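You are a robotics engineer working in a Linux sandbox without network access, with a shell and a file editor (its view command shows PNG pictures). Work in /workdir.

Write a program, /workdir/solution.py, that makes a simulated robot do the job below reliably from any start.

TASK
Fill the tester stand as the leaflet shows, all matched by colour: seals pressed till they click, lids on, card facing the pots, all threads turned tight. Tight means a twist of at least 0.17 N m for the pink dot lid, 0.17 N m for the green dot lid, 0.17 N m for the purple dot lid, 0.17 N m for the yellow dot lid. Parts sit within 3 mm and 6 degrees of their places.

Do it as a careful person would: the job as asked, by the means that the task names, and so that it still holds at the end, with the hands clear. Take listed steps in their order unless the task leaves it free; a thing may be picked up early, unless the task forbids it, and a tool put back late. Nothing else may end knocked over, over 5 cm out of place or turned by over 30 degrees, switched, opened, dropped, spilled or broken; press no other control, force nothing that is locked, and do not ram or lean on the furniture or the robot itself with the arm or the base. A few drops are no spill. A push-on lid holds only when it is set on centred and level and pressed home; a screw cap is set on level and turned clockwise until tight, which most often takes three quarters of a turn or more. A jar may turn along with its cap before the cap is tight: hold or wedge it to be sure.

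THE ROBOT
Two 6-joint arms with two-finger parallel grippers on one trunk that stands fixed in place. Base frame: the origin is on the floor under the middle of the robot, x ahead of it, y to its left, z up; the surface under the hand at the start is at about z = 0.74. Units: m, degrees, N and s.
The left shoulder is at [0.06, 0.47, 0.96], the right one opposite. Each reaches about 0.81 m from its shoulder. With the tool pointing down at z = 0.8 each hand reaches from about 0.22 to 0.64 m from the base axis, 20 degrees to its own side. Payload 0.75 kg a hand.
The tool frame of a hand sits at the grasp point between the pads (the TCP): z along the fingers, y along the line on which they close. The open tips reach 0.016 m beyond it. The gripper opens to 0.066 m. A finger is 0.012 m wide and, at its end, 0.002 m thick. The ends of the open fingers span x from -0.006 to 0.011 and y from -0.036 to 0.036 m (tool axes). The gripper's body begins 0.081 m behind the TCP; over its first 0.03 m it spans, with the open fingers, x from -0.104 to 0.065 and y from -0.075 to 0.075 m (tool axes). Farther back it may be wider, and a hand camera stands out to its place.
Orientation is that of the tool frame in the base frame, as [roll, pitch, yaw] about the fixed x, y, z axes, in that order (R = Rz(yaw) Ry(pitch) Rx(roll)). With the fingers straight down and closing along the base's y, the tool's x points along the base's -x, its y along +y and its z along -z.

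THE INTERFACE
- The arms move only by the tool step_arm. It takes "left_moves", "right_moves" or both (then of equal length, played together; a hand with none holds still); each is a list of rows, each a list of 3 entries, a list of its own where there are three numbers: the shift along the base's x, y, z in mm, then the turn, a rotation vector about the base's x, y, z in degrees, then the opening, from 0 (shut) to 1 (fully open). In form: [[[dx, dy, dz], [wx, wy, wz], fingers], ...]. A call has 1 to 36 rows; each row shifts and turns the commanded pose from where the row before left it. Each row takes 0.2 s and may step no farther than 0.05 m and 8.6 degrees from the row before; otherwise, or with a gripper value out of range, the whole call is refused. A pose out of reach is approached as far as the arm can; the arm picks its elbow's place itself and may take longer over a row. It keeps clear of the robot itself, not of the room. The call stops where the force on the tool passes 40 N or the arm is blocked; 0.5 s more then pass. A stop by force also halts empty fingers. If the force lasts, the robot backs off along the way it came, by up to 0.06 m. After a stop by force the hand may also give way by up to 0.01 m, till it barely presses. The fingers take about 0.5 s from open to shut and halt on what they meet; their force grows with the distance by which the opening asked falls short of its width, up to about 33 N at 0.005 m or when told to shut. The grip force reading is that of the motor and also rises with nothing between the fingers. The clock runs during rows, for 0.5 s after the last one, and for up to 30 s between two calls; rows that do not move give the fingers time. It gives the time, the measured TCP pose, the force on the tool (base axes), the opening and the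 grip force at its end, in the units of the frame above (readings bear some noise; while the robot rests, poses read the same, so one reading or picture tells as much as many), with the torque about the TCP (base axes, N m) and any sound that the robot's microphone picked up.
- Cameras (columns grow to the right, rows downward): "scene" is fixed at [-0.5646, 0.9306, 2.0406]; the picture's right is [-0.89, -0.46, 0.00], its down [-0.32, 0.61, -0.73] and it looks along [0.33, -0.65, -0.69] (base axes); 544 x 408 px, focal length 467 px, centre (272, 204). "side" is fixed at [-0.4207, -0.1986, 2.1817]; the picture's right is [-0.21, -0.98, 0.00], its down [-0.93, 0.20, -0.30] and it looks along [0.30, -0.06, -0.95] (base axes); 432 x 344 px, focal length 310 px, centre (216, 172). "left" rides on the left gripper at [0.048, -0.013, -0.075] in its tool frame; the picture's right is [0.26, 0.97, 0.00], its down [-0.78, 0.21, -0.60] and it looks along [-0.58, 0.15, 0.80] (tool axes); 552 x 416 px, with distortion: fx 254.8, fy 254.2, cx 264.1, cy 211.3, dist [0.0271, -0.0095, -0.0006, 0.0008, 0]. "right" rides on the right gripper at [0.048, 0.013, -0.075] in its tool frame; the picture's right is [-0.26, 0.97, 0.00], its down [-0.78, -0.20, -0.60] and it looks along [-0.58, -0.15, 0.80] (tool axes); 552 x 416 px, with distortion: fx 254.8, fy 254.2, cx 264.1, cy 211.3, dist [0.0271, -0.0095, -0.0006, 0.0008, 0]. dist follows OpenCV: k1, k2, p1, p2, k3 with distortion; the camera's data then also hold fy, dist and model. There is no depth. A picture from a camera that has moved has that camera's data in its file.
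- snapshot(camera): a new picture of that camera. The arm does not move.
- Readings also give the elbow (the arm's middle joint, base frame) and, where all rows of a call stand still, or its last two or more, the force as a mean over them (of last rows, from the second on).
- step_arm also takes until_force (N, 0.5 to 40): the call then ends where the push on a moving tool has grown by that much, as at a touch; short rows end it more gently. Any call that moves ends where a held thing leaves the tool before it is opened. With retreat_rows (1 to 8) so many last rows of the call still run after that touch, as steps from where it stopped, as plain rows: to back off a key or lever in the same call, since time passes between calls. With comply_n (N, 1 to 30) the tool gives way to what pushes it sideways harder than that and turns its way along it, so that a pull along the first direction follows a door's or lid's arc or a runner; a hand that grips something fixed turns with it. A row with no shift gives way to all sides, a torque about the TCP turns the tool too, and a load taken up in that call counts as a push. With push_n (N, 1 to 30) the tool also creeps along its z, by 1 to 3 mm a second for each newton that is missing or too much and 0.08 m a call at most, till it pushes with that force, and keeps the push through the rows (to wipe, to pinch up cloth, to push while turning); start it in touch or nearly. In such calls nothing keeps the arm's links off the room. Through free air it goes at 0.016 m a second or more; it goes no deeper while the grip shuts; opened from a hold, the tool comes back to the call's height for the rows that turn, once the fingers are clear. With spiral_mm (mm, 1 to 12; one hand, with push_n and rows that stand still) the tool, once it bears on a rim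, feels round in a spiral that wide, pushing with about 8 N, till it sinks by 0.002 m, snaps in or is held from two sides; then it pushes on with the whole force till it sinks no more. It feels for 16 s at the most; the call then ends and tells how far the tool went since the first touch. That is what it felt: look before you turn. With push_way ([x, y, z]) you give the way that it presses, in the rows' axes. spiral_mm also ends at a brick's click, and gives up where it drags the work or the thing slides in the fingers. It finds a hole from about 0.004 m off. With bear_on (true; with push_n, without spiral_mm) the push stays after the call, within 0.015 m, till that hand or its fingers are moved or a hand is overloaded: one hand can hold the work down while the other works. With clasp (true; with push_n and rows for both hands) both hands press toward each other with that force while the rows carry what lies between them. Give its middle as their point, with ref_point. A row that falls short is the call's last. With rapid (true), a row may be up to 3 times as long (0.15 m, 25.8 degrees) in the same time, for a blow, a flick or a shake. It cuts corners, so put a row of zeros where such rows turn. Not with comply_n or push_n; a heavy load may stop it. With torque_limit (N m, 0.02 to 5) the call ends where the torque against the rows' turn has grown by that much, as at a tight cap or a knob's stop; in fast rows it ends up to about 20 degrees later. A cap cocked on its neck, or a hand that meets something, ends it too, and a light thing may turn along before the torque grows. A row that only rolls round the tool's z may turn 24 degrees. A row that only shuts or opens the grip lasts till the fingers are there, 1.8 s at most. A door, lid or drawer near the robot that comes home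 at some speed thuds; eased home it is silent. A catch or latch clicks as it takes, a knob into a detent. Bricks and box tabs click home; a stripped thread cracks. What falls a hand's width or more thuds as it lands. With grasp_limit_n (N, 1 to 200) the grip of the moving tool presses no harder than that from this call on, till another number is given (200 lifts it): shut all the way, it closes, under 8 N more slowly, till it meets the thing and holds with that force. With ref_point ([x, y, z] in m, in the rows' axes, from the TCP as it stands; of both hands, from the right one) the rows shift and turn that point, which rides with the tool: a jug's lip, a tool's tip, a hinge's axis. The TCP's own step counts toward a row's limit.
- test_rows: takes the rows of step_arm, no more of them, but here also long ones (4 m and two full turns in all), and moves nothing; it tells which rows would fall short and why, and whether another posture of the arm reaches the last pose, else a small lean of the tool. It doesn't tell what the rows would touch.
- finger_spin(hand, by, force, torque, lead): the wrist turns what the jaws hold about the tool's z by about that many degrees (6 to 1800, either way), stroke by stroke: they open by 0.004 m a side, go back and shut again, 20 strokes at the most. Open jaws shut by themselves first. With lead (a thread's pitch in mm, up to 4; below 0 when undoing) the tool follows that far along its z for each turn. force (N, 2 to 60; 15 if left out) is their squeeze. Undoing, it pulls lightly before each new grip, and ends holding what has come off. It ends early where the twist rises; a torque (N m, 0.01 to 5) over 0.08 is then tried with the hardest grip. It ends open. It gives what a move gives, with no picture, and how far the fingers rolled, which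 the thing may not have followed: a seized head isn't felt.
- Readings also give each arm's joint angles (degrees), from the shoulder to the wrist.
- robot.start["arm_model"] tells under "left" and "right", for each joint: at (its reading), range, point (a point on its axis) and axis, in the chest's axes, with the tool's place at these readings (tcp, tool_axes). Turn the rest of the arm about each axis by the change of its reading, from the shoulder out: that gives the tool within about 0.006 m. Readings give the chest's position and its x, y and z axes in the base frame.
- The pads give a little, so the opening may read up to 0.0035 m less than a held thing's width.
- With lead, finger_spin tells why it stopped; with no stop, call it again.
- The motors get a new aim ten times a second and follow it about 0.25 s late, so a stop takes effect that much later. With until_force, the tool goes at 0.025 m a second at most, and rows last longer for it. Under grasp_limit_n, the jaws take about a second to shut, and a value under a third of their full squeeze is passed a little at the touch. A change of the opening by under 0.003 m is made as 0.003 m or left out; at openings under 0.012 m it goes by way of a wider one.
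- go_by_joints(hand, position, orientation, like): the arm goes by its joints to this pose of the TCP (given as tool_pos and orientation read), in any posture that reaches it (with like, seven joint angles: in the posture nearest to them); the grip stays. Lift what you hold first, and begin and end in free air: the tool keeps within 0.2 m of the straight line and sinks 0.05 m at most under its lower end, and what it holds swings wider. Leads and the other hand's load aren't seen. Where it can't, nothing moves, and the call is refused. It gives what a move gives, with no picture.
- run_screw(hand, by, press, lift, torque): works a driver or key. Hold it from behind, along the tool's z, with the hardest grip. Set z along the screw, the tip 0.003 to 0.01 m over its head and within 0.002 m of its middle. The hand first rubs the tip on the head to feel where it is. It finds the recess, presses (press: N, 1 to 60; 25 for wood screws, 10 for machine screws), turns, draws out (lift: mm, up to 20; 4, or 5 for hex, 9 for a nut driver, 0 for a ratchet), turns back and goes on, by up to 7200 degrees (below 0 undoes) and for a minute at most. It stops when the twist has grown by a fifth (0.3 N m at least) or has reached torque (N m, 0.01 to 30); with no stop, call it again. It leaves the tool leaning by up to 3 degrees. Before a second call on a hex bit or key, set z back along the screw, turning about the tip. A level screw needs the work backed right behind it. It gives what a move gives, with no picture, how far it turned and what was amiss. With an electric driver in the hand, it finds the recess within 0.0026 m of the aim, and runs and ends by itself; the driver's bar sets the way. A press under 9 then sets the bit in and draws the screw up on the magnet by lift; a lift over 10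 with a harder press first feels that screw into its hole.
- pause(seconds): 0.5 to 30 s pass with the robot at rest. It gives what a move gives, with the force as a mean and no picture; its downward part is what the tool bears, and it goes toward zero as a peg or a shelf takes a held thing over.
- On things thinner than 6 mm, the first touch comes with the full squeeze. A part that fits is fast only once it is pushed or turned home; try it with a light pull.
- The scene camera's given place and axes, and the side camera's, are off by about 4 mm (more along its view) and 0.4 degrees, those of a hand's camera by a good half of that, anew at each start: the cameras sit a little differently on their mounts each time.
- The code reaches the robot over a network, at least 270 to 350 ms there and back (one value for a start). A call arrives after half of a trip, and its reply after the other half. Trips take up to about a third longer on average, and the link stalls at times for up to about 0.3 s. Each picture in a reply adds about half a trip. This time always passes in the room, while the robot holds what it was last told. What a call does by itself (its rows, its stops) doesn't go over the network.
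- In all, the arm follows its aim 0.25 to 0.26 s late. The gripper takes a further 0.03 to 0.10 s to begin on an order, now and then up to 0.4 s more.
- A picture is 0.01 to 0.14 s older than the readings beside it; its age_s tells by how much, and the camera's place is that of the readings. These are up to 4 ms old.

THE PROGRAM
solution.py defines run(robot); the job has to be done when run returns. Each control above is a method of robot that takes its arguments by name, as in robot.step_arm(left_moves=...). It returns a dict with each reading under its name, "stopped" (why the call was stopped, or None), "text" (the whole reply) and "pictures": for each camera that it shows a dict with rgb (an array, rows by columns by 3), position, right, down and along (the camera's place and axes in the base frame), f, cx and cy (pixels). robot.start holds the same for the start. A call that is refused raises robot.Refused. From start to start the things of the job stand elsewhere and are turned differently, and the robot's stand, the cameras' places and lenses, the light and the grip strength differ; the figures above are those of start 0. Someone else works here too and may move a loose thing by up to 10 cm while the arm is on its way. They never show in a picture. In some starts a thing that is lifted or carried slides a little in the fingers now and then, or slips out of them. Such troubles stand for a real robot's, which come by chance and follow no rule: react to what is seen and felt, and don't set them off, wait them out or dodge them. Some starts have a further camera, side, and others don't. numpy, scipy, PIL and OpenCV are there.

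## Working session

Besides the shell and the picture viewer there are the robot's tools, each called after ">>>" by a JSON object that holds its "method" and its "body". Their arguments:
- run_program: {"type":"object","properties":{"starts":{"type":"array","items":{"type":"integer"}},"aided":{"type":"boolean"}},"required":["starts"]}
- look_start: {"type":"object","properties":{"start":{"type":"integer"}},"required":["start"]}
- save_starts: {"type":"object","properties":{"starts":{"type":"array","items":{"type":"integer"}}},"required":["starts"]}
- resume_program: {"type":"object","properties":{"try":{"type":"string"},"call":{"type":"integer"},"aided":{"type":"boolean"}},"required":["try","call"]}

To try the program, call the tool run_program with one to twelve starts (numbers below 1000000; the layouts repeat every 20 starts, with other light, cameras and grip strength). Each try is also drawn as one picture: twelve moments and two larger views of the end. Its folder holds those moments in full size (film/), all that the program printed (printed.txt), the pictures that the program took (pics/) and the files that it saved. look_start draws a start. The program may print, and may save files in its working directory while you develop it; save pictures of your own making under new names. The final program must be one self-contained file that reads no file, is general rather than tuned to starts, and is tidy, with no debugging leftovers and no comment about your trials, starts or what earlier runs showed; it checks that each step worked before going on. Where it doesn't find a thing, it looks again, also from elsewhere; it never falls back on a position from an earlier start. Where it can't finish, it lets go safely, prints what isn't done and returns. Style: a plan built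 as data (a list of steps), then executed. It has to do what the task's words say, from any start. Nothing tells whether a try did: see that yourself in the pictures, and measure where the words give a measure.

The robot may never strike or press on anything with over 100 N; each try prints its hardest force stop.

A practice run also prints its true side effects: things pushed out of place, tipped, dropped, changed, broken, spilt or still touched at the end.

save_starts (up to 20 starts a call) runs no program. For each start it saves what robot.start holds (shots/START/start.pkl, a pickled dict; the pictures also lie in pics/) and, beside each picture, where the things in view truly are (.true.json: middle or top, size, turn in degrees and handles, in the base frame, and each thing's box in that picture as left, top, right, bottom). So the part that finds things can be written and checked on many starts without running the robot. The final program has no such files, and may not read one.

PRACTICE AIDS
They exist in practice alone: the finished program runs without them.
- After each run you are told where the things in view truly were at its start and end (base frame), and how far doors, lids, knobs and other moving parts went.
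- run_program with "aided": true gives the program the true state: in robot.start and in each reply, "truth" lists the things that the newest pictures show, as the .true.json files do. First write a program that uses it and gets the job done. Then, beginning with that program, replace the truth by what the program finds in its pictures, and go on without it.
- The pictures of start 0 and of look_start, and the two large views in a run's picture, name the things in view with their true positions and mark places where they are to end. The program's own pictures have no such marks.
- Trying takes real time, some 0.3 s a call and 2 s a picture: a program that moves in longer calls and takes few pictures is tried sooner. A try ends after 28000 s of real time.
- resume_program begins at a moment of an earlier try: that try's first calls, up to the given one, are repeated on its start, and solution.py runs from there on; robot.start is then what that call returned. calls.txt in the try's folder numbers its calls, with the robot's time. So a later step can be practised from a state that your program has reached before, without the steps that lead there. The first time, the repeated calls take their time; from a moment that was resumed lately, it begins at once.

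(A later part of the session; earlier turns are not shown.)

```bash
cd /workdir/w; sed -n 1,420p job.py
```

```text
# ---------------------------------------------------------------- the hands

TIP = np.array([0.0037, 0.0, 0.016])
PAD = np.array([0.0033, 0.0, 0.010])
CLEAR_HEIGHT, CARRY_HEIGHT, FREE_HEIGHT = 0.822, 0.85, 0.875


class Trouble(Exception):
    """A step has not worked this time."""


class Misplaced(Trouble):
    """A step cannot work before the step ahead of it is done again."""


def attitude(heading, tilt=0.0, sideways=0.0):
    """Fingers down with the camera behind them, tipped out along the heading and then to its left."""
    return rz(heading) @ ry(-tilt) @ turn([sideways, 0, 0]) @ DOWN


def hand_points(width):
    """Points on the outside of the fingers and on the front of the gripper's body, in tool axes."""
    fingers = [[x, s * (width / 2 + y), 0.016 - back] for s in (-1, 1) for back in np.arange(0.001, 0.08, 0.008)
               for x in (0.0085 + 0.21 * back, -0.001 - 0.36 * back) for y in (0, 0.0033 + 0.42 * back)]
    return np.array(fingers + [[x, y, -0.081] for x in np.linspace(-0.104, 0.065, 8) for y in np.linspace(-0.075, 0.075, 7)])


class Hand(Arm):
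    """An arm with its camera, in true poses: it learns from its pictures how far the readings are off."""

    def __init__(self, robot, hand):
        super().__init__(robot, hand)
        self.mount, self.mount_shifts = nominal_mount(hand), []
        self.lean, self.roll, self.rise = np.zeros(3), 0.0, 0.0
        self.held, self.hold, self.source = None, None, None
        self.parked = False

    def radial(self, p):
        return bearing(p - SHOULDER[self.hand])

    def leaning(self, p):
        return turn(rz(self.radial(p)) @ self.lean)

    def pose(self):
        return self.p + UP * self.rise, self.leaning(self.p) @ self.R @ rz(self.roll)

    def reading(self, p, R):
        return p - UP * self.rise, self.leaning(p).T @ R @ rz(-self.roll)

    def reaches(self, p, R, spare=0.0):
        p, R = self.reading(p, R)
        if not 0.2 < norm(p - HAND * R[:, 2] - SHOULDER[self.hand]) < 0.595 - spare:
            return False
        q = inverse(self.hand, p, R)
        return q[1] < 68.5 and abs(q[3]) < 110 and 20 < q[4] < 122 and abs(q[5]) < 165

    def go(self, p, R, step=0.04, **options):
        self.parked = False
        arrived = self.move(*self.reading(p, R), step, **options)
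        self.carry()
        if not arrived and self.stopped:
            raise Trouble(f'the {self.hand} hand was {self.stopped}')

    def lever(self):
        """The point that fine moves are meant for, in tool axes: the foot of what is held, or else the fingertips."""
        return self.hold[0] + self.hold[1] @ self.held.foot if self.held else TIP

    def miss(self, p, R):
        here, axes = self.pose()
        return p - here + (R - axes) @ self.lever()

    def nudge(self, p, R):
        """Corrects the place sideways, by the wrist alone."""
        self.trim([self.reading(p, R)], (3, 4, 5), self.lever())
        self.carry()

    def feel(self, points, R, push=0.0):
        """Goes through points close by, by the wrist and the shoulder's lift, and ends with a push downward."""
        self.trim([self.reading(p, R) for p in points], (1, 3, 4, 5), self.lever(), push=(0, 0, -push), learn=False)
        self.carry()

    def lower(self, p, R, rows, push):
        self.feel(np.linspace(p - UP * self.miss(p, R)[2], p, rows + 1)[1:], R, push)

    def feel_in(self, p, R):
        """Lowers what is held, and circles lightly if it lands on a rim. Returns how far above its place it stays."""
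        self.lower(p, R, 4, 2)
        for radius in (0.002, 0.004):
            if -self.miss(p, R)[2] > 0.003:
                self.feel([p + rz(angle) @ [radius, 0, 0] for angle in range(0, 360, 45)] + [p], R, 3)
        return -self.miss(p, R)[2]

    def free_height(self):
        return FREE_HEIGHT if not self.held else CLEAR_HEIGHT + 1.1 * self.hold[0][2]

    def rise_to(self, z):
        p, R = self.pose()
        if p[2] < z - 0.004:
            self.go(at_height(p, z), R, 0.025, push=(0, 0, 0))
        if self.adrift:
            with suppress(self.robot.Refused):
                self.start_at(*self.aim(self.q))

    def travel(self, p, R, **options):
        """Up to a free height, across, and down to the pose."""
        if norm((p - self.pose()[0])[:2]) > 0.03:
            height = max(p[2] + 0.01, self.free_height())
            self.rise_to(height)
            self.go(at_height(p, height), R, **options)
        self.go(p, R, 0.012, **options)

    def settle(self, p, R, way):
        """Arrives slowly along the way, which leaves the joints on a known side of their friction."""
        self.go(p - 0.012 * way, R, 0.012)
        self.go(p, R, 0.006)
        self.nudge(p, R)

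    def roll_to(self, angle):
        """Rolls the wrist alone."""
        count = int(abs(angle - self.q[5]) / 22) + 1
        self.play([np.r_[self.q[:5], roll] for roll in np.linspace(self.q[5], angle, count + 1)[1:]], learn=False)

    def park(self):
        if not self.parked:
            p, R = SHOULDER[self.hand] + [0.27, 0, 0.02], attitude(0)
            if self.command is None:
                self.start_at(p, R)
            else:
                self.rise_to(self.free_height())
                self.go(p, R, 0.048, opening=None if self.held else 1.0)
            self.parked = True

    def take_hold(self, thing):
        p, R = self.pose()
        self.held, self.hold = thing, ((thing.p - p) @ R, R.T @ thing.R)

    def still_holds(self):
        if self.held and self.width < 0.2 * GRIP[self.held.kind][2]:
            self.held.p, self.held.R = at_height(self.held.p, TRAY_FLOOR), rz(self.held.yaw)
            self.held = None
        return self.held is not None

    def carry(self):
        if self.held:
            p, R = self.pose()
            self.held.p, self.held.R = p + R @ self.hold[0], R @ self.hold[1]

    def look(self):
        picture = self.robot.snapshot(camera=self.hand)['pictures'][self.hand]
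        if len(self.mount_shifts) < 3 and self.width > 0.065:
            self.find_mount(picture)
        return View(picture, *self.pose(), self.mount, self.width)

    def find_mount(self, picture):
        """Finds where the camera really sits from the outlines of the open fingers."""
        place, axes = nominal_mount(self.hand)
        view, pairs = View(picture, np.zeros(3), np.eye(3), (place, axes), None), finger_edges(self.width)
        normals, steps, grid = view.normals(pairs), np.full((len(pairs), 3), -0.6), np.arange(-8, 9) / 1000
        shift = view.slide(pairs[:, 0], normals, steps, np.array([[x, y, z] for x in grid for y in grid for z in grid[::2]]))
        motion, support = view.fit(lambda more, _: (pairs[:, 0] + shift + more, normals, steps), np.zeros(3), np.eye(6)[:, :3] * 0.003)
        if support > 0.8:
            self.mount_shifts.append(shift + motion[:3])
            self.mount = (place - np.median(self.mount_shifts, axis=0), axes)

    def overlook(self, point, heading=None, distance=0.36, least_tilt=0):
        """Looks at a point from above, so that it shows just clear of the fingertips."""
        heading = self.radial(point) if heading is None else heading
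        for tilt in range(least_tilt, 50, 5):
            R = attitude(heading, tilt)
            p = point - R @ (self.mount[0] + distance * np.array([-0.35, 0, 0.94]))
            if self.reaches(p, R, 0.01):
                self.rise_to(self.free_height())
                self.go(p, R, 0.048, opening=None if self.held else 1.0)
                return self.look()


# ---------------------------------------------------------------- the job

GRIP = {'pot': (0.024, 1.0, 0.048), 'seal': (0.0145, 0.5, 0.013), 'lid': (0.013, 1.0, 0.049), 'card': (0.08, 0.45, 0.002)}
KINDS = ('pot', 'seal', 'lid')
TIGHT = 0.17
SEAT = {'pot': (0.0, 0.008), 'seal': (0.038, 0.004), 'lid': (0.036, 0.007)}
PATCH = {'pot': (0.025, 0.03, 0.1), 'seal': (0.006, 0.028, 0.06), 'lid': (0.024, 0.022, 0.048)}
SLOTTED = np.diag([0.005, 0.0003, 0.004, 4, 4, 0.2])
STAND_YAW, CARD_SLANT = -90.0, 9.0
LOOSE, UNSETTLED = np.diag([0.005, 0.005, 0.003, 0, 0, 0]), np.diag([0.003, 0.003, 0.003, 4, 4, 0])
LEANING, SLIDING = np.diag([0.005, 0.005, 0.002, 2, 2, 3]), np.diag([0.002, 0.0004, 0.002, 0.5, 2.5, 0])
SPOTS = np.array([[0.48, 0.0], [0.42, 0.28], [0.42, -0.28], [0.34, 0.0], [0.54, 0.26], [0.54, -0.26], [0.6, 0.0],
                  [0.34, 0.2], [0.34, -0.2], [0.4, 0.42], [0.4, -0.42], [0.5, 0.13], [0.5, -0.13]])


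class Job:
    def __init__(self, robot):
        self.hands = [Hand(robot, name) for name in SHOULDER]
        self.stand, self.card = Thing('stand'), Thing('card')
        self.parts = {(kind, colour): Thing(kind, colour) for kind in KINDS for colour in COLOURS}
        self.seated, self.survey_views, self.berth, self.stand_seen_by = [], [], None, None

    def use(self, hand):
        for other in self.hands:
            if other is not hand or hand.command is None:
                other.park()
        return hand

    def use_at_stand(self, hand):
        """The hands' errors differ, so each goes by where it has seen the stand itself."""
        if self.stand_seen_by is not hand:
            self.find(self.stand, hand)
        return self.use(hand)

    def nearest_hand(self, p):
        return min(self.hands, key=lambda hand: norm(p[:2] - SHOULDER[hand.hand][:2]))

    def others(self, *but):
        return [thing for thing in (self.stand, self.card, *self.parts.values()) if thing.p is not None and thing not in but]

    # ------------------------------------------------------------ seeing

    def body(self, thing):
        return [thing] + (self.seated if thing is self.stand else [])

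    def locate(self, view, thing, freedom, within=0.0, seeds=None, pivot=None, enough=0.55, ample=0.75):
        """Fits the thing to the picture from each seed pose and keeps the best fit, if it is good enough."""
        body = self.body(thing)
        best = (enough, None, [(part.p, part.R) for part in body])
        for p, R in [(thing.p, thing.R)] if seeds is None else seeds:
            if thing.p is not None:
                displace(body[1:], p - thing.p, R @ thing.R.T, thing.p)
            thing.p, thing.R = p, R
            motion, support = view.match(body, self.others(*body), p if pivot is None else pivot, freedom, within)
            if support > best[0]:
                best = (support, motion, [(part.p, part.R) for part in body])
            if support > ample:
                break
        for part, pose in zip(body, best[2]):
            part.p, part.R = pose
        return best[1]

    def kind_at(self, view, colour, point):
        """Which kind of loose thing, if any, fits a patch of colour."""
        if self.stand.p is not None and materials_seen(self.body(self.stand), view.eye, point[None] - view.eye)[0] != GROUND:
            return None
        for kind in ('lid', 'seal', 'pot'):
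            thing = Thing(kind, colour)
            thing.p = at_height(view.on_plane(view.pixels(point), TRAY_FLOOR + PATCH[kind][0]), TRAY_FLOOR)
            if view.match([thing], [], thing.p, LOOSE, 0.02)[1] > (0.7 if kind == 'pot' else 0.8) and (kind != 'lid' or view.shows_lid(thing)):
                return kind

    def seeds(self, view, thing):
        """Poses from which to fit a thing: where it was last seen, and where patches of its colours suggest."""
        last = thing.p
        if last is not None:
            yield last, thing.R
        if thing is self.stand:
            tags = [(well[0], tag) for colour, well in WELLS.items() for tag in view.blobs(colour, TABLE + DECK, 0.015, 0.05)]
            for (x, a), (x2, b) in itertools.combinations(tags, 2):
                if x2 > x and abs(norm(b - a) - (x2 - x)) < 0.012:
                    R = rz(bearing(b - a))
                    yield (a + b) / 2 - R @ [(x + x2) / 2, TAG_Y, DECK], R
        elif thing is self.card:
            yield from ((at_height(self.whereabouts(thing) if last is None else last, TRAY_FLOOR), rz(STAND_YAW + yaw)) for yaw in (0, -8, 8, -16, 16))
        else:
            height, least, most = PATCH[thing.kind]
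            for p in view.blobs(thing.colour, TRAY_FLOOR + height, least, most):
                if min(norm((p - shoulder)[:2]) for shoulder in SHOULDER.values()) < 0.7:
                    if self.kind_at(view, thing.colour, p) == thing.kind:
                        yield at_height(p, TRAY_FLOOR), np.eye(3)

    def whereabouts(self, thing):
        """Where a thing was last seen, or else where things of its kind are likely to be."""
        if thing.p is not None:
            return thing.p[:2]
        if thing is self.card:
            return np.median([self.parts['pot', colour].p[:2] for colour in COLOURS], axis=0) + [0.11, 0]
        return SPOTS[0 if thing is self.stand else 1 if thing.kind == 'pot' else 2]

    def see(self, hand, view, thing):
        """Finds the thing in the picture. The stand also tells how the hand really leans and how high it is."""
        if thing is self.card:
            return any(self.locate(view, thing, LEANING, within, self.seeds(view, thing), enough=0.62) is not None for within in (0.02, 0.1))
        if thing is not self.stand:
            return self.locate(view, thing, LOOSE, 0.02, self.seeds(view, thing), enough=0.65, ample=0.8) is not None
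        p = hand.pose()[0]
        if self.locate(view, thing, np.diag([0.01, 0.01, 0.003, 1.5, 1.5, 4]), 0.02, self.seeds(view, thing), p) is None:
            return False
        level = turn(rotvec(rz(thing.yaw) @ thing.R.T))
        drop = UP * (TABLE - (level @ (thing.p - p) + p)[2])
        displace(self.body(thing), drop, level, p)
        view.eye, view.axes = level @ (view.eye - p) + p + drop, level @ view.axes
        hand.lean, hand.rise = hand.lean + rz(-hand.radial(p)) @ rotvec(level), hand.rise + drop[2]
        hand.carry()
        self.stand_seen_by = hand
        return True

    def find(self, thing, hand=None):
        """Looks for a thing where it was last seen, then all over the table."""
        around = self.whereabouts(thing)
        for spot in [around] + [spot for spot in sorted(SPOTS, key=lambda spot: norm(spot - around)) if norm(spot - around) > 0.02]:
            looker = self.use(hand or self.nearest_hand(spot))
            view = looker.overlook(at_height(spot, TABLE), least_tilt=20 * (thing is self.card))
            if view and self.see(looker, view, thing):
                return view
        raise Trouble(f'the {thing.name} is nowhere to be seen')

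    def survey(self):
        for hand in self.hands:
            self.find(self.stand, hand)
            self.find_roll(hand)
            self.survey_views.append(hand.overlook(np.array([0.33, SHOULDER[hand.hand][1] / 6, TABLE]), 0, 0.4))
            wanted = [thing for (kind, _), thing in self.parts.items() if (kind == 'pot') == (hand.hand == 'left')]
            while wanted:
                view = self.find(wanted.pop(0), hand)
                self.survey_views.append(view)
                wanted = [thing for thing in wanted if not self.see(hand, view, thing)]
            if self.card.p is None:
                self.find(self.card, hand)

    def find_roll(self, hand):
        """Finds how far the hand is turned from its reading, by how the stand moves between two pictures."""
        heading, middle, sights = hand.radial(self.stand.p), self.stand.p, []
        for side in (0.08, -0.08, 0.04, -0.04):
            view = hand.overlook(middle + rz(heading) @ [0, side, 0], heading, 0.33)
            if view and self.see(hand, view, self.stand):
                sights.append((hand.pose()[0], self.stand.p))
                moved, slipped = np.subtract(sights[-1], sights[0])
                if norm(moved) > 0.07 and norm(slipped) < 0.17 * norm(moved):
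                    error = wrap(bearing(moved) - bearing(moved - slipped))
                    hand.roll -= error
                    displace([self.stand], 0, rz(error), hand.pose()[0])
                    return
        raise Trouble('the stand could not be sighted from two places')

    # ------------------------------------------------------------ the stand

    def free_table(self, grid):
        """Which points of the table the survey showed as bare wood or under the stand."""
        votes = 0
        for view in self.survey_views:
            warmth, brightness = view.log @ CHROMA[1], view.log.mean(2)
            bright = (view.clear > 0) & (brightness > np.percentile(brightness[view.clear > 0], 75) - 0.55)
            wood = bright & (np.abs(warmth - np.percentile(warmth[bright], 60) - 0.02) < 0.12)
            votes = votes + view.sample(np.float32(np.where(wood, 1.0, -0.9) * view.clear), view.pixels(grid))
        return (votes > 0) | (np.abs(self.stand.local(grid)[..., :2]) < [0.158, 0.065]).all(-1)

    def choose_berth(self):
        """The free place for the stand from which the wells are least far for both arms."""
        cell = 0.004
        grid = np.stack(np.meshgrid(np.arange(0.16, 0.7, cell), np.arange(-0.36, 0.36, cell), [TABLE], indexing='ij'), -1)[:, :, 0]
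        taken = np.float32(~self.free_table(grid))
        crowding = sum(cv2.blur(taken, (int(long / cell) | 1, int(wide / cell) | 1)) for long, wide in ((0.305, 0.105), (0.33, 0.11)))
        far = np.max([norm(grid + rz(STAND_YAW) @ well - shoulder, axis=2) for well in WELLS.values() for shoulder in SHOULDER.values()], axis=0)
        return grid.reshape(-1, 3)[(far + 0.8 * crowding).argmin()]

    def stand_route(self):
        """Poses (place, yaw) by which the stand comes to its berth; it turns in the middle between the trays."""
        p, yaw = self.stand.p, self.stand.yaw
        change = wrap(STAND_YAW - yaw)
        turning_place = self.berth + [0.085, 0, 0]
        corners = [(p, yaw)] + [(turning_place, yaw), (turning_place, yaw + 0.8 * change)] * int(abs(change) > 20) + [(self.berth, yaw + change)]
        route = [(p, yaw)]
        for (a, first), (b, last) in zip(corners, corners[1:]):
            count = int(max(norm(b - a) / 0.008, abs(last - first) / 4)) + 1
            route += [(a + (b - a) * k / count, first + (last - first) * k / count) for k in range(1, count + 1)]
        return route

    @staticmethod
    def stand_grip(place, yaw, along, facing, tilt, sideways):
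        """The pose of fingers that hold the wood between two wells."""
        R = attitude(yaw + facing, tilt, sideways)
        depth = 0.005 * np.sin(np.radians(tilt)) + 0.012 * abs(np.sin(np.radians(sideways)))
        return place + rz(yaw) @ [along, WELLS['pink'][1], WELL_FLOOR + depth] - R @ TIP, R

    def bring_stand(self):
        if self.berth is None:
            self.berth = self.choose_berth()
        for _ in range(8):
            if norm(self.stand.p - self.berth) < 0.012 and abs(wrap(self.stand.yaw - STAND_YAW)) < 5:
                return
            self.drag_stand()
        raise Trouble('the stand does not come within reach')

    def drag_stand(self):
        def way(hand, grip):
            poses = (self.stand_grip(*pose, *grip) for pose in self.stand_route())
            return list(itertools.takewhile(lambda pose: hand.reaches(*pose), poses))

        def merit(choice):
            hand, (along, _, tilt, sideways) = choice
            poses = way(*choice)
            if not poses or not hand.reaches(poses[0][0] - 0.045 * poses[0][1][:, 2], poses[0][1], 0.004):
                return -np.inf
            room = min(self.clearance(*pose, 0.05, self.stand) for pose in poses[::4])
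            return len(poses) - (tilt / 12) ** 2 - abs(sideways) / 3 - abs(along) * 50 - 2000 * max(0, 0.01 - room)

        hand, grip = max(itertools.product(self.hands, itertools.product((0, -0.074, 0.074), (90, -90), range(0, 41, 10), (0, 8, -8))), key=merit)
        if merit((hand, grip)) == -np.inf:
            raise Trouble('no hand reaches the stand')

        def pose():
            return self.stand_grip(self.stand.p, self.stand.yaw, *grip)

        self.approach(self.use_at_stand(hand), self.stand, pose, 0.75)
        hand.settle(*pose(), pose()[1][:, 2])
        hand.go(*pose(), push=(0, 0, -4))
        self.close(hand, 0.0235)
        poses = way(hand, grip) or [pose()]
        p, R = poses[-1]
        if hand.play([inverse(hand.hand, *hand.reading(*pose)) for pose in poses]):
            hand.go(p + 0.7 * at_height(p - hand.pose()[0], 0), R, 0.005)
        hand.play([hand.q], push=(0, 0, 0), learn=False)
        self.stand.p = at_height(hand.pose()[0], TABLE)
        hand.grip(0.7)
        self.find(self.stand, hand)

    # ------------------------------------------------------------ gripping

    def clearance(self, p, R, width, *but):
        points = hand_points(width) @ R.T + p
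```

```bash
cd /workdir/w; sed -n 420,800p job.py
```

```text
        points = hand_points(width) @ R.T + p
        near = [thing for thing in self.others(*but) if norm(thing.p - p) < 0.25]
        return min([solid.distance(thing.local(points)).min() for thing in near for solid in thing.solids[:2]], default=1.0)

    def approach(self, hand, thing, pose, opening, back=0.045, aside=0.0):
        """Hovers before the pose until a picture from there confirms it."""
        for _ in range(3):
            p, R = pose()
            hover = p - back * R[:, 2]
            if not hand.reaches(hover, R, -0.008):
                break
            hand.travel(hover + aside * R[:, 1], R, opening=opening)
            if not self.see(hand, hand.look(), thing):
                self.find(thing, hand if thing is self.stand else None)
                break
            moved = norm(pose()[0] - p)
            if moved < 0.008:
                return
            if moved > 0.025:
                break
        raise Trouble(f'the {thing.name} is not where it was')

    @staticmethod
    def close(hand, width):
        if not max(width - 0.004, 0.0004) < hand.grip(0.0) < width + 0.004:
            raise Trouble('the fingers closed on the wrong width')

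    def grasp(self, hand, thing, pose, aside=0.0):
        _, opening, width = GRIP[thing.kind]
        self.approach(self.use_at_stand(hand), self.stand if thing in self.seated else thing, pose, opening, aside=aside)
        self.seated = [other for other in self.seated if other is not thing]
        p, R = pose()
        if aside:
            hand.go(p - 0.04 * R[:, 2], R, 0.015)
        hand.settle(p, R, R[:, 2])
        self.close(hand, width)
        p, R = hand.pose()
        upright = thing.R[:, 2] - R[:, 1] * (R[:, 1] @ thing.R[:, 2])
        sideways = R[:, 1] * np.sign(R[:, 1] @ thing.R[:, 1] + 1e-9)
        thing.R = np.c_[np.cross(sideways, upright / norm(upright)), sideways, upright / norm(upright)]
        thing.p = thing.p - R[:, 1] * (R[:, 1] @ (thing.p - p))
        hand.take_hold(thing)
        hand.source = p, R
        hand.go(p + UP * (0.03 if thing is self.card else 0.02), R, 0.01)
        self.see_held(hand, hand.look())

    def see_held(self, hand, view):
        """Finds how the held thing sits in the fingers, where it may have slid."""
        thing, (p, R) = hand.held, hand.pose()
        if not hand.still_holds():
            raise Trouble(f'the {thing.name} slipped out')
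        if thing is not self.card:
            seeds = [(thing.p - UP * down + R[:, 0] * along, thing.R) for down in (0, 0.004, 0.008, 0.012) for along in (0, -0.004, 0.004)]
            if self.locate(view, thing, np.kron(np.eye(2), R) @ SLIDING, 0, seeds, p + R @ PAD, enough=0.5, ample=0.6) is not None:
                hand.take_hold(thing)

    def sight(self, hand):
        """Looks at the stand, and at what the hand holds."""
        view, before = hand.look(), self.stand.world(list(WELLS.values()))
        seen = self.see(hand, view, self.stand)
        if hand.held:
            self.see_held(hand, view)
        if not seen:
            self.find(self.stand, hand)
        if not seen or norm(self.stand.world(list(WELLS.values())) - before, axis=1).max() > 0.025:
            raise Trouble('the stand is not where it was')

    def line_up(self, hand, pose, tolerance):
        """Comes down to a pose just above the stand, and corrects it by pictures."""
        p, R = pose()
        hand.go(p + UP * 0.008, R, 0.012, push=(0, 0, 0))
        hand.go(p, R, 0.006)
        for _ in range(4):
            self.sight(hand)
            miss = norm(hand.miss(*pose())[:2])
            hand.nudge(*pose())
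            if miss < tolerance:
                break

    def let_go(self, hand, opening):
        hand.play([hand.q], push=(0, 0, 0), learn=False)
        hand.held = None
        hand.grip(opening)

    def recover(self):
        """Draws the hands up after a trouble. What is carried stays in the hand."""
        for hand in self.hands:
            if not hand.parked and hand.command:
                if not hand.still_holds():
                    self.let_go(hand, max(hand.opening, min(1.0, hand.width / 0.066 + 0.2)))
                with suppress(Trouble):
                    hand.rise_to(hand.free_height())

    def withdraw(self):
        """Puts back what is still held, and takes both hands clear."""
        for hand in self.hands:
            if hand.held:
                (p, R), opening = hand.source, GRIP[hand.held.kind][1]
                with suppress(Trouble):
                    self.use(hand).travel(p + UP * 0.012, R)
                    hand.lower(p, R, 4, 2)
                self.let_go(hand, opening)
            with suppress(Trouble):
                hand.park()

    # ------------------------------------------------------------ pots, seals and lids

    def seat_of(self, thing):
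        return self.stand.world(WELLS[thing.colour] + UP * SEAT[thing.kind][0])

    def choose_heading(self, hand, tilt, thing, base, preferred, *ignored):
        """The cost and the heading of the best grip on a round thing that stands at the base."""
        height, opening, _ = GRIP[thing.kind]
        options = [(np.inf, 0)]
        for heading in hand.radial(base) + np.arange(-80, 81, 10):
            R = attitude(heading, tilt)
            p = base + UP * height - R @ PAD
            if hand.reaches(p, R, 0.004) and hand.reaches(at_height(p, CARRY_HEIGHT), R, 0.004):
                room = self.clearance(p, R, 0.066 * opening, *ignored)
                options.append((abs(wrap(heading - preferred)) / 40 + 1000 * max(0, 0.003 - room), heading))
        return min(options)

    def seat_heading(self, hand, tilt, thing):
        own = [self.parts[kind, thing.colour] for kind in KINDS]
        return self.choose_heading(hand, tilt, thing, self.seat_of(thing), self.stand.yaw + 90, *own)

    def pick_up(self, thing):
        """Takes a round thing with the hand and the tilt with which it can also be set on its seat."""
        choices = []
        for hand, tilt in itertools.product(self.hands, range(0, 46, 3)):
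            put = self.seat_heading(hand, tilt, thing)
            take = self.choose_heading(hand, tilt, thing, thing.p, hand.radial(thing.p), thing) if put[0] < np.inf else put
            choices.append((tilt / 6 + take[0] + put[0], hand, tilt, take[1]))
        cost, hand, tilt, heading = min(choices, key=lambda choice: choice[0])
        if cost == np.inf:
            raise Trouble(f'no hand reaches both the {thing.name} and its place')
        R = attitude(heading, tilt)
        self.grasp(hand, thing, lambda: (thing.world(UP * GRIP[thing.kind][0]) - R @ PAD, R))
        return hand

    def holder(self, thing):
        return next((self.use(hand) for hand in self.hands if hand.held is thing), None)

    def set_on(self, kind, colour):
        thing, opening = self.parts[kind, colour], GRIP[kind][1]
        hand = self.holder(thing) or self.pick_up(thing)
        tilt = np.degrees(np.arcsin(-hand.hold[1][0, 2]))
        cost, heading = self.seat_heading(hand, tilt, thing)
        heading = heading if cost < np.inf else hand.radial(self.seat_of(thing))

        def pose(above, ahead=0.0):
            R = attitude(heading, tilt)
            R = turn(np.degrees(np.cross(R @ hand.hold[1][:, 2], UP))) @ R
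            return self.seat_of(thing) + rz(heading) @ [ahead, 0, above] - R @ hand.hold[0], R

        hand.travel(*pose(CARRY_HEIGHT - 0.01 - pose(0)[0][2]))
        self.sight(hand)
        for ahead in (0, 0.0015, -0.0015):
            self.line_up(hand, lambda: pose(SEAT[kind][1] + 0.004, ahead), 0.0015)
            if hand.feel_in(*pose(0, ahead)) < 0.003:
                break
        if -hand.miss(*pose(0))[2] > SEAT[kind][1] / 2 + 0.002:
            raise Trouble(f'the {thing.name} does not go down')
        self.let_go(hand, min(opening, 0.93))
        thing.p, thing.R = self.seat_of(thing), np.eye(3)
        self.seated.append(thing)
        hand.go(hand.pose()[0] + UP * 0.045, hand.pose()[1], 0.015)
        if not (self.sits(hand, hand.look(), thing) or self.sits(hand, hand.overlook(thing.p, distance=0.22), thing)):
            raise Trouble(f'the {thing.name} does not sit right')

    def sits(self, hand, view, thing):
        """Whether the picture shows the thing on its seat."""
        if not (view and self.see(hand, view, self.stand)):
            return False
        if thing.kind == 'seal':
            return view.shows_seal(thing)
        seat = self.seat_of(thing)
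        seeds = [(seat + UP * up, np.eye(3)) for up in (0, 0.004, 0.008)]
        if self.locate(view, thing, UNSETTLED, 0.008, seeds, enough=0.45, ample=0.6) is None:
            return False
        if norm((thing.p - seat)[:2]) > 0.003 or thing.p[2] - seat[2] > 0.004:
            return False
        thing.p, thing.R = seat, np.eye(3)
        return True

    def bear_on(self, hand, thing, height, opening):
        """Sets the tips of the parted fingers on top of a seated thing."""
        R = attitude(self.stand.yaw + 90)

        def pose():
            return thing.p + UP * (height + 0.002) - R @ TIP, R

        self.approach(hand, self.stand, pose, opening, 0.035)
        hand.settle(*pose(), -UP)
        hand.lower(pose()[0] - UP * 0.002, R, 2, 8)
        if hand.miss(*pose())[2] > 0.0065:
            raise Trouble(f'the fingers miss the {thing.name}')

    def press_seal(self, colour):
        seal = self.parts['seal', colour]
        hand = self.use_at_stand(self.nearest_hand(seal.p))
        if not any(self.snaps(hand, seal) for _ in range(2)):
            raise Misplaced(f'the {seal.name} did not click')
        seal.p = self.seat_of(seal) - UP * 0.002

    def snaps(self, hand, seal):
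        """Presses harder and harder till the click is heard."""
        self.bear_on(hand, seal, 0.0063, 0.35)
        hand.sounds, q = '', hand.q
        for force in (26, 34, 41, 47):
            if 'snap' in hand.sounds or not hand.play([q] * 3, push=(0, 0, -force)):
                break
        hand.play([hand.q] * 3, push=(0, 0, 0), learn=False)
        hand.rise_to(CARRY_HEIGHT)
        return 'snap' in hand.sounds

    def screw_on(self, colour):
        """Runs the lid down, tightens it, and proves by a stop on torque that it bears more than the twist asked."""
        lid = self.parts['lid', colour]
        hand = self.use_at_stand(self.nearest_hand(lid.p))
        for _ in range(3):
            self.run_down(hand, lid)
            self.twist(hand, lid, 5)
            if any('torque' in self.twist(hand, lid, 1, torque_limit=1.15 * TIGHT) for _ in range(2)):
                return
        raise Misplaced(f'the {lid.name} is not tight')

    def run_down(self, hand, lid):
        """Runs the lid down its thread in two strokes of the wrist, with a push that keeps the pot from turning."""
        def pose(heading=self.stand.yaw + 90):
            R = attitude(heading)
            return self.seat_of(lid) + UP * 0.0135 - R @ [0.0005, 0, PAD[2]], R

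        self.approach(hand, self.stand, pose, 0.93, 0.04)
        for _ in range(2):
            hand.roll_to(-155)
            hand.settle(*pose(hand.radial(lid.p) + 155), -UP)
            self.close(hand, GRIP['lid'][2])
            for angle in (0, 155):
                hand.play([hand.q] * 2, push=(0, 0, -12))
                hand.roll_to(angle)
            self.let_go(hand, 0.93)
            hand.rise_to(0.84)
        hand.roll_to(0)
        lid.p = self.seat_of(lid) - UP * 0.004

    def twist(self, hand, lid, stages, **options):
        """Turns the lid by the fingertips under a firm push, which wedges the pot in its well. Returns why it stopped."""
        self.bear_on(hand, lid, 0.024, 0.58)
        middle, R, force = hand.p + hand.R @ TIP, hand.R, 30
        path = [inverse(hand.hand, middle - rz(-angle) @ R @ TIP, rz(-angle) @ R) for angle in range(0, 101, 4)]
        hand.play(path[:1] * 3, push=(0, 0, -force))
        for part in np.split(np.array(path[1:]), stages):
            force += np.clip(35.5 - hand.force, -4, 5)
            if hand.stopped or not hand.play(part, push=(0, 0, -force), **options):
                break
        reason = hand.stopped or ''
        hand.play([hand.q] * 3, push=(0, 0, 0), learn=False)
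        hand.rise_to(CARRY_HEIGHT)
        return reason

    # ------------------------------------------------------------ the card

    @staticmethod
    def card_grip(p, R, tilt):
        """The pose of fingers that pinch the top of a card, tipped along it."""
        axes = R @ attitude(0, tilt)
        return p + R @ [-0.03, 0, GRIP['card'][0]] - axes @ PAD, axes

    def card_tilt(self, hand, *places):
        return next((tilt for tilt in range(0, 37, 3) if all(hand.reaches(*self.card_grip(*place, tilt), 0.006) for place in places)), 36)

    def pick_up_card(self):
        card, hand = self.card, self.hands[0]
        tilt = self.card_tilt(hand, (card.p + UP * 0.04, card.R), (self.stand.world(SLOT + UP * 0.07), self.stand.R @ ry(-CARD_SLANT)))
        self.grasp(hand, card, lambda: self.card_grip(card.p, card.R, tilt), aside=-0.05)
        return hand

    def second_view(self):
        """The right hand's picture of the slot, placed so that the stand is where the left hand saw it."""
        hand, p, R, seen_by = self.hands[1], self.stand.p, self.stand.R, self.stand_seen_by
        for heading in (50, 60, 40):
            view = hand.overlook(self.stand.world(SLOT + UP * 0.05), self.stand.yaw + 90 + heading, 0.4, 20)
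            if view and self.see(hand, view, self.stand):
                back = R @ self.stand.R.T
                view.eye, view.axes = back @ (view.eye - self.stand.p) + p, back @ view.axes
                displace(self.body(self.stand), p - self.stand.p, back, self.stand.p)
                self.stand_seen_by = seen_by
                yield view

    def watch_card(self, hand):
        """Finds how the card sits in the fingers, whose own camera sees it only edge-on."""
        card, (p, R) = self.card, hand.pose()
        freedom = np.kron(np.eye(2), R) * [0.005, 0.0002, 0.005, 0.2, 5, 0.3]
        seeds = [(card.p - UP * down, card.R) for down in (0, 0.006, 0.012, -0.006, 0.018)]
        if not any(self.locate(view, card, freedom, 0, seeds, p + R @ PAD, enough=0.5, ample=0.7) is not None for view in self.second_view()):
            raise Trouble('the card cannot be made out in the hand')
        hand.take_hold(card)

    def insert_card(self):
        """Dips the near corner into the slot, draws it against the slot's end and lets the far corner sink."""
        card = self.card
        hand = self.holder(card) or self.pick_up_card()

        def pose(inside, above):
            """The card's near corner so far from its place along the slot, and so far above the rail."""
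            R = self.stand.R @ ry(-CARD_SLANT) @ hand.hold[1].T
            return self.stand.world(at_height(SLOT + card.foot, RAIL_TOP) + [inside, 0, above]) - R @ hand.lever(), R

        hand.travel(*pose(0.01, 0.04))
        self.sight(hand)
        self.watch_card(hand)
        self.line_up(hand, lambda: pose(0.008, 0.006), 0.001)
        hand.lower(*pose(0.008, -0.009), 8, 0)
        self.watch_card(hand)
        if self.stand.local(card.world(card.foot))[2] > RAIL_TOP - 0.005:
            raise Trouble('the card misses the slot')
        hand.feel([pose(inside, -0.009)[0] for inside in np.linspace(0.006, -0.005, 6)], pose(0, 0)[1])
        self.let_go(hand, GRIP['card'][1])
        hand.go(hand.pose()[0] + UP * 0.045, hand.pose()[1], 0.01)

    def card_lean(self):
        """Makes sure that the card is down in the slot, and tells how far it leans to the rear."""
        card = self.card
        for view in self.second_view():
            slot, R = self.stand.world(SLOT), self.stand.R
            seeds = [(slot, R @ turn([lean, 0, 0])) for lean in (0, 5, -5)]
            if self.locate(view, card, np.kron(np.eye(2), R) @ SLOTTED, 0, seeds, enough=0.55, ample=0.9) is not None:
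                off, askew = (card.p - slot) @ R, rotvec(R.T @ card.R)
                self.twists = off, askew
                if abs(off[0]) > 0.004 or off[2] > 0.005 or abs(askew[1]) > 2.5:
                    raise Misplaced('the card is not down in the slot')
                self.locate(view, card, np.kron(np.eye(2), R) @ (SLOTTED * [0.3, 1, 0.1, 1, 0, 1]), 0, [(slot, R @ turn([askew[0], 0, 0]))])
                return -rotvec(R.T @ card.R)[0]
        self.find(card)
        raise Misplaced('the card is not in the slot')

    def straighten_card(self):
        for tolerated in (1.3, 1.3, 1.7, 2.1, 2.5):
            lean = self.card_lean()
            if abs(lean) < tolerated:
                return
            self.rock_card(lean)
        raise Trouble('the card still leans')

    def rock_card(self, lean):
        """Tips a leaning card right over, which sets its foot against one side of the slot, and then back flat onto that side."""
        hand, start = self.use_at_stand(self.hands[0]), 0.0016 * abs(lean)
        tilt = self.card_tilt(hand, (self.stand.world(SLOT + UP * 0.05), self.stand.R))

        def pose(over=start):
            return self.card_grip(self.stand.world(SLOT + [0, over * np.sign(lean), 0]), self.stand.R, tilt)

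        self.approach(hand, self.stand, pose, 0.25)
        self.line_up(hand, pose, 0.001)
        for first, last in ((start, 0.0155), (0.0155, -0.006), (-0.006, -0.0086)):
            hand.feel([pose(over)[0] for over in np.linspace(first, last, int(abs(last - first) / 0.001) + 2)], pose()[1])
        hand.grip(0.45)
        hand.go(hand.pose()[0] + UP * 0.045, hand.pose()[1], 0.01)
```

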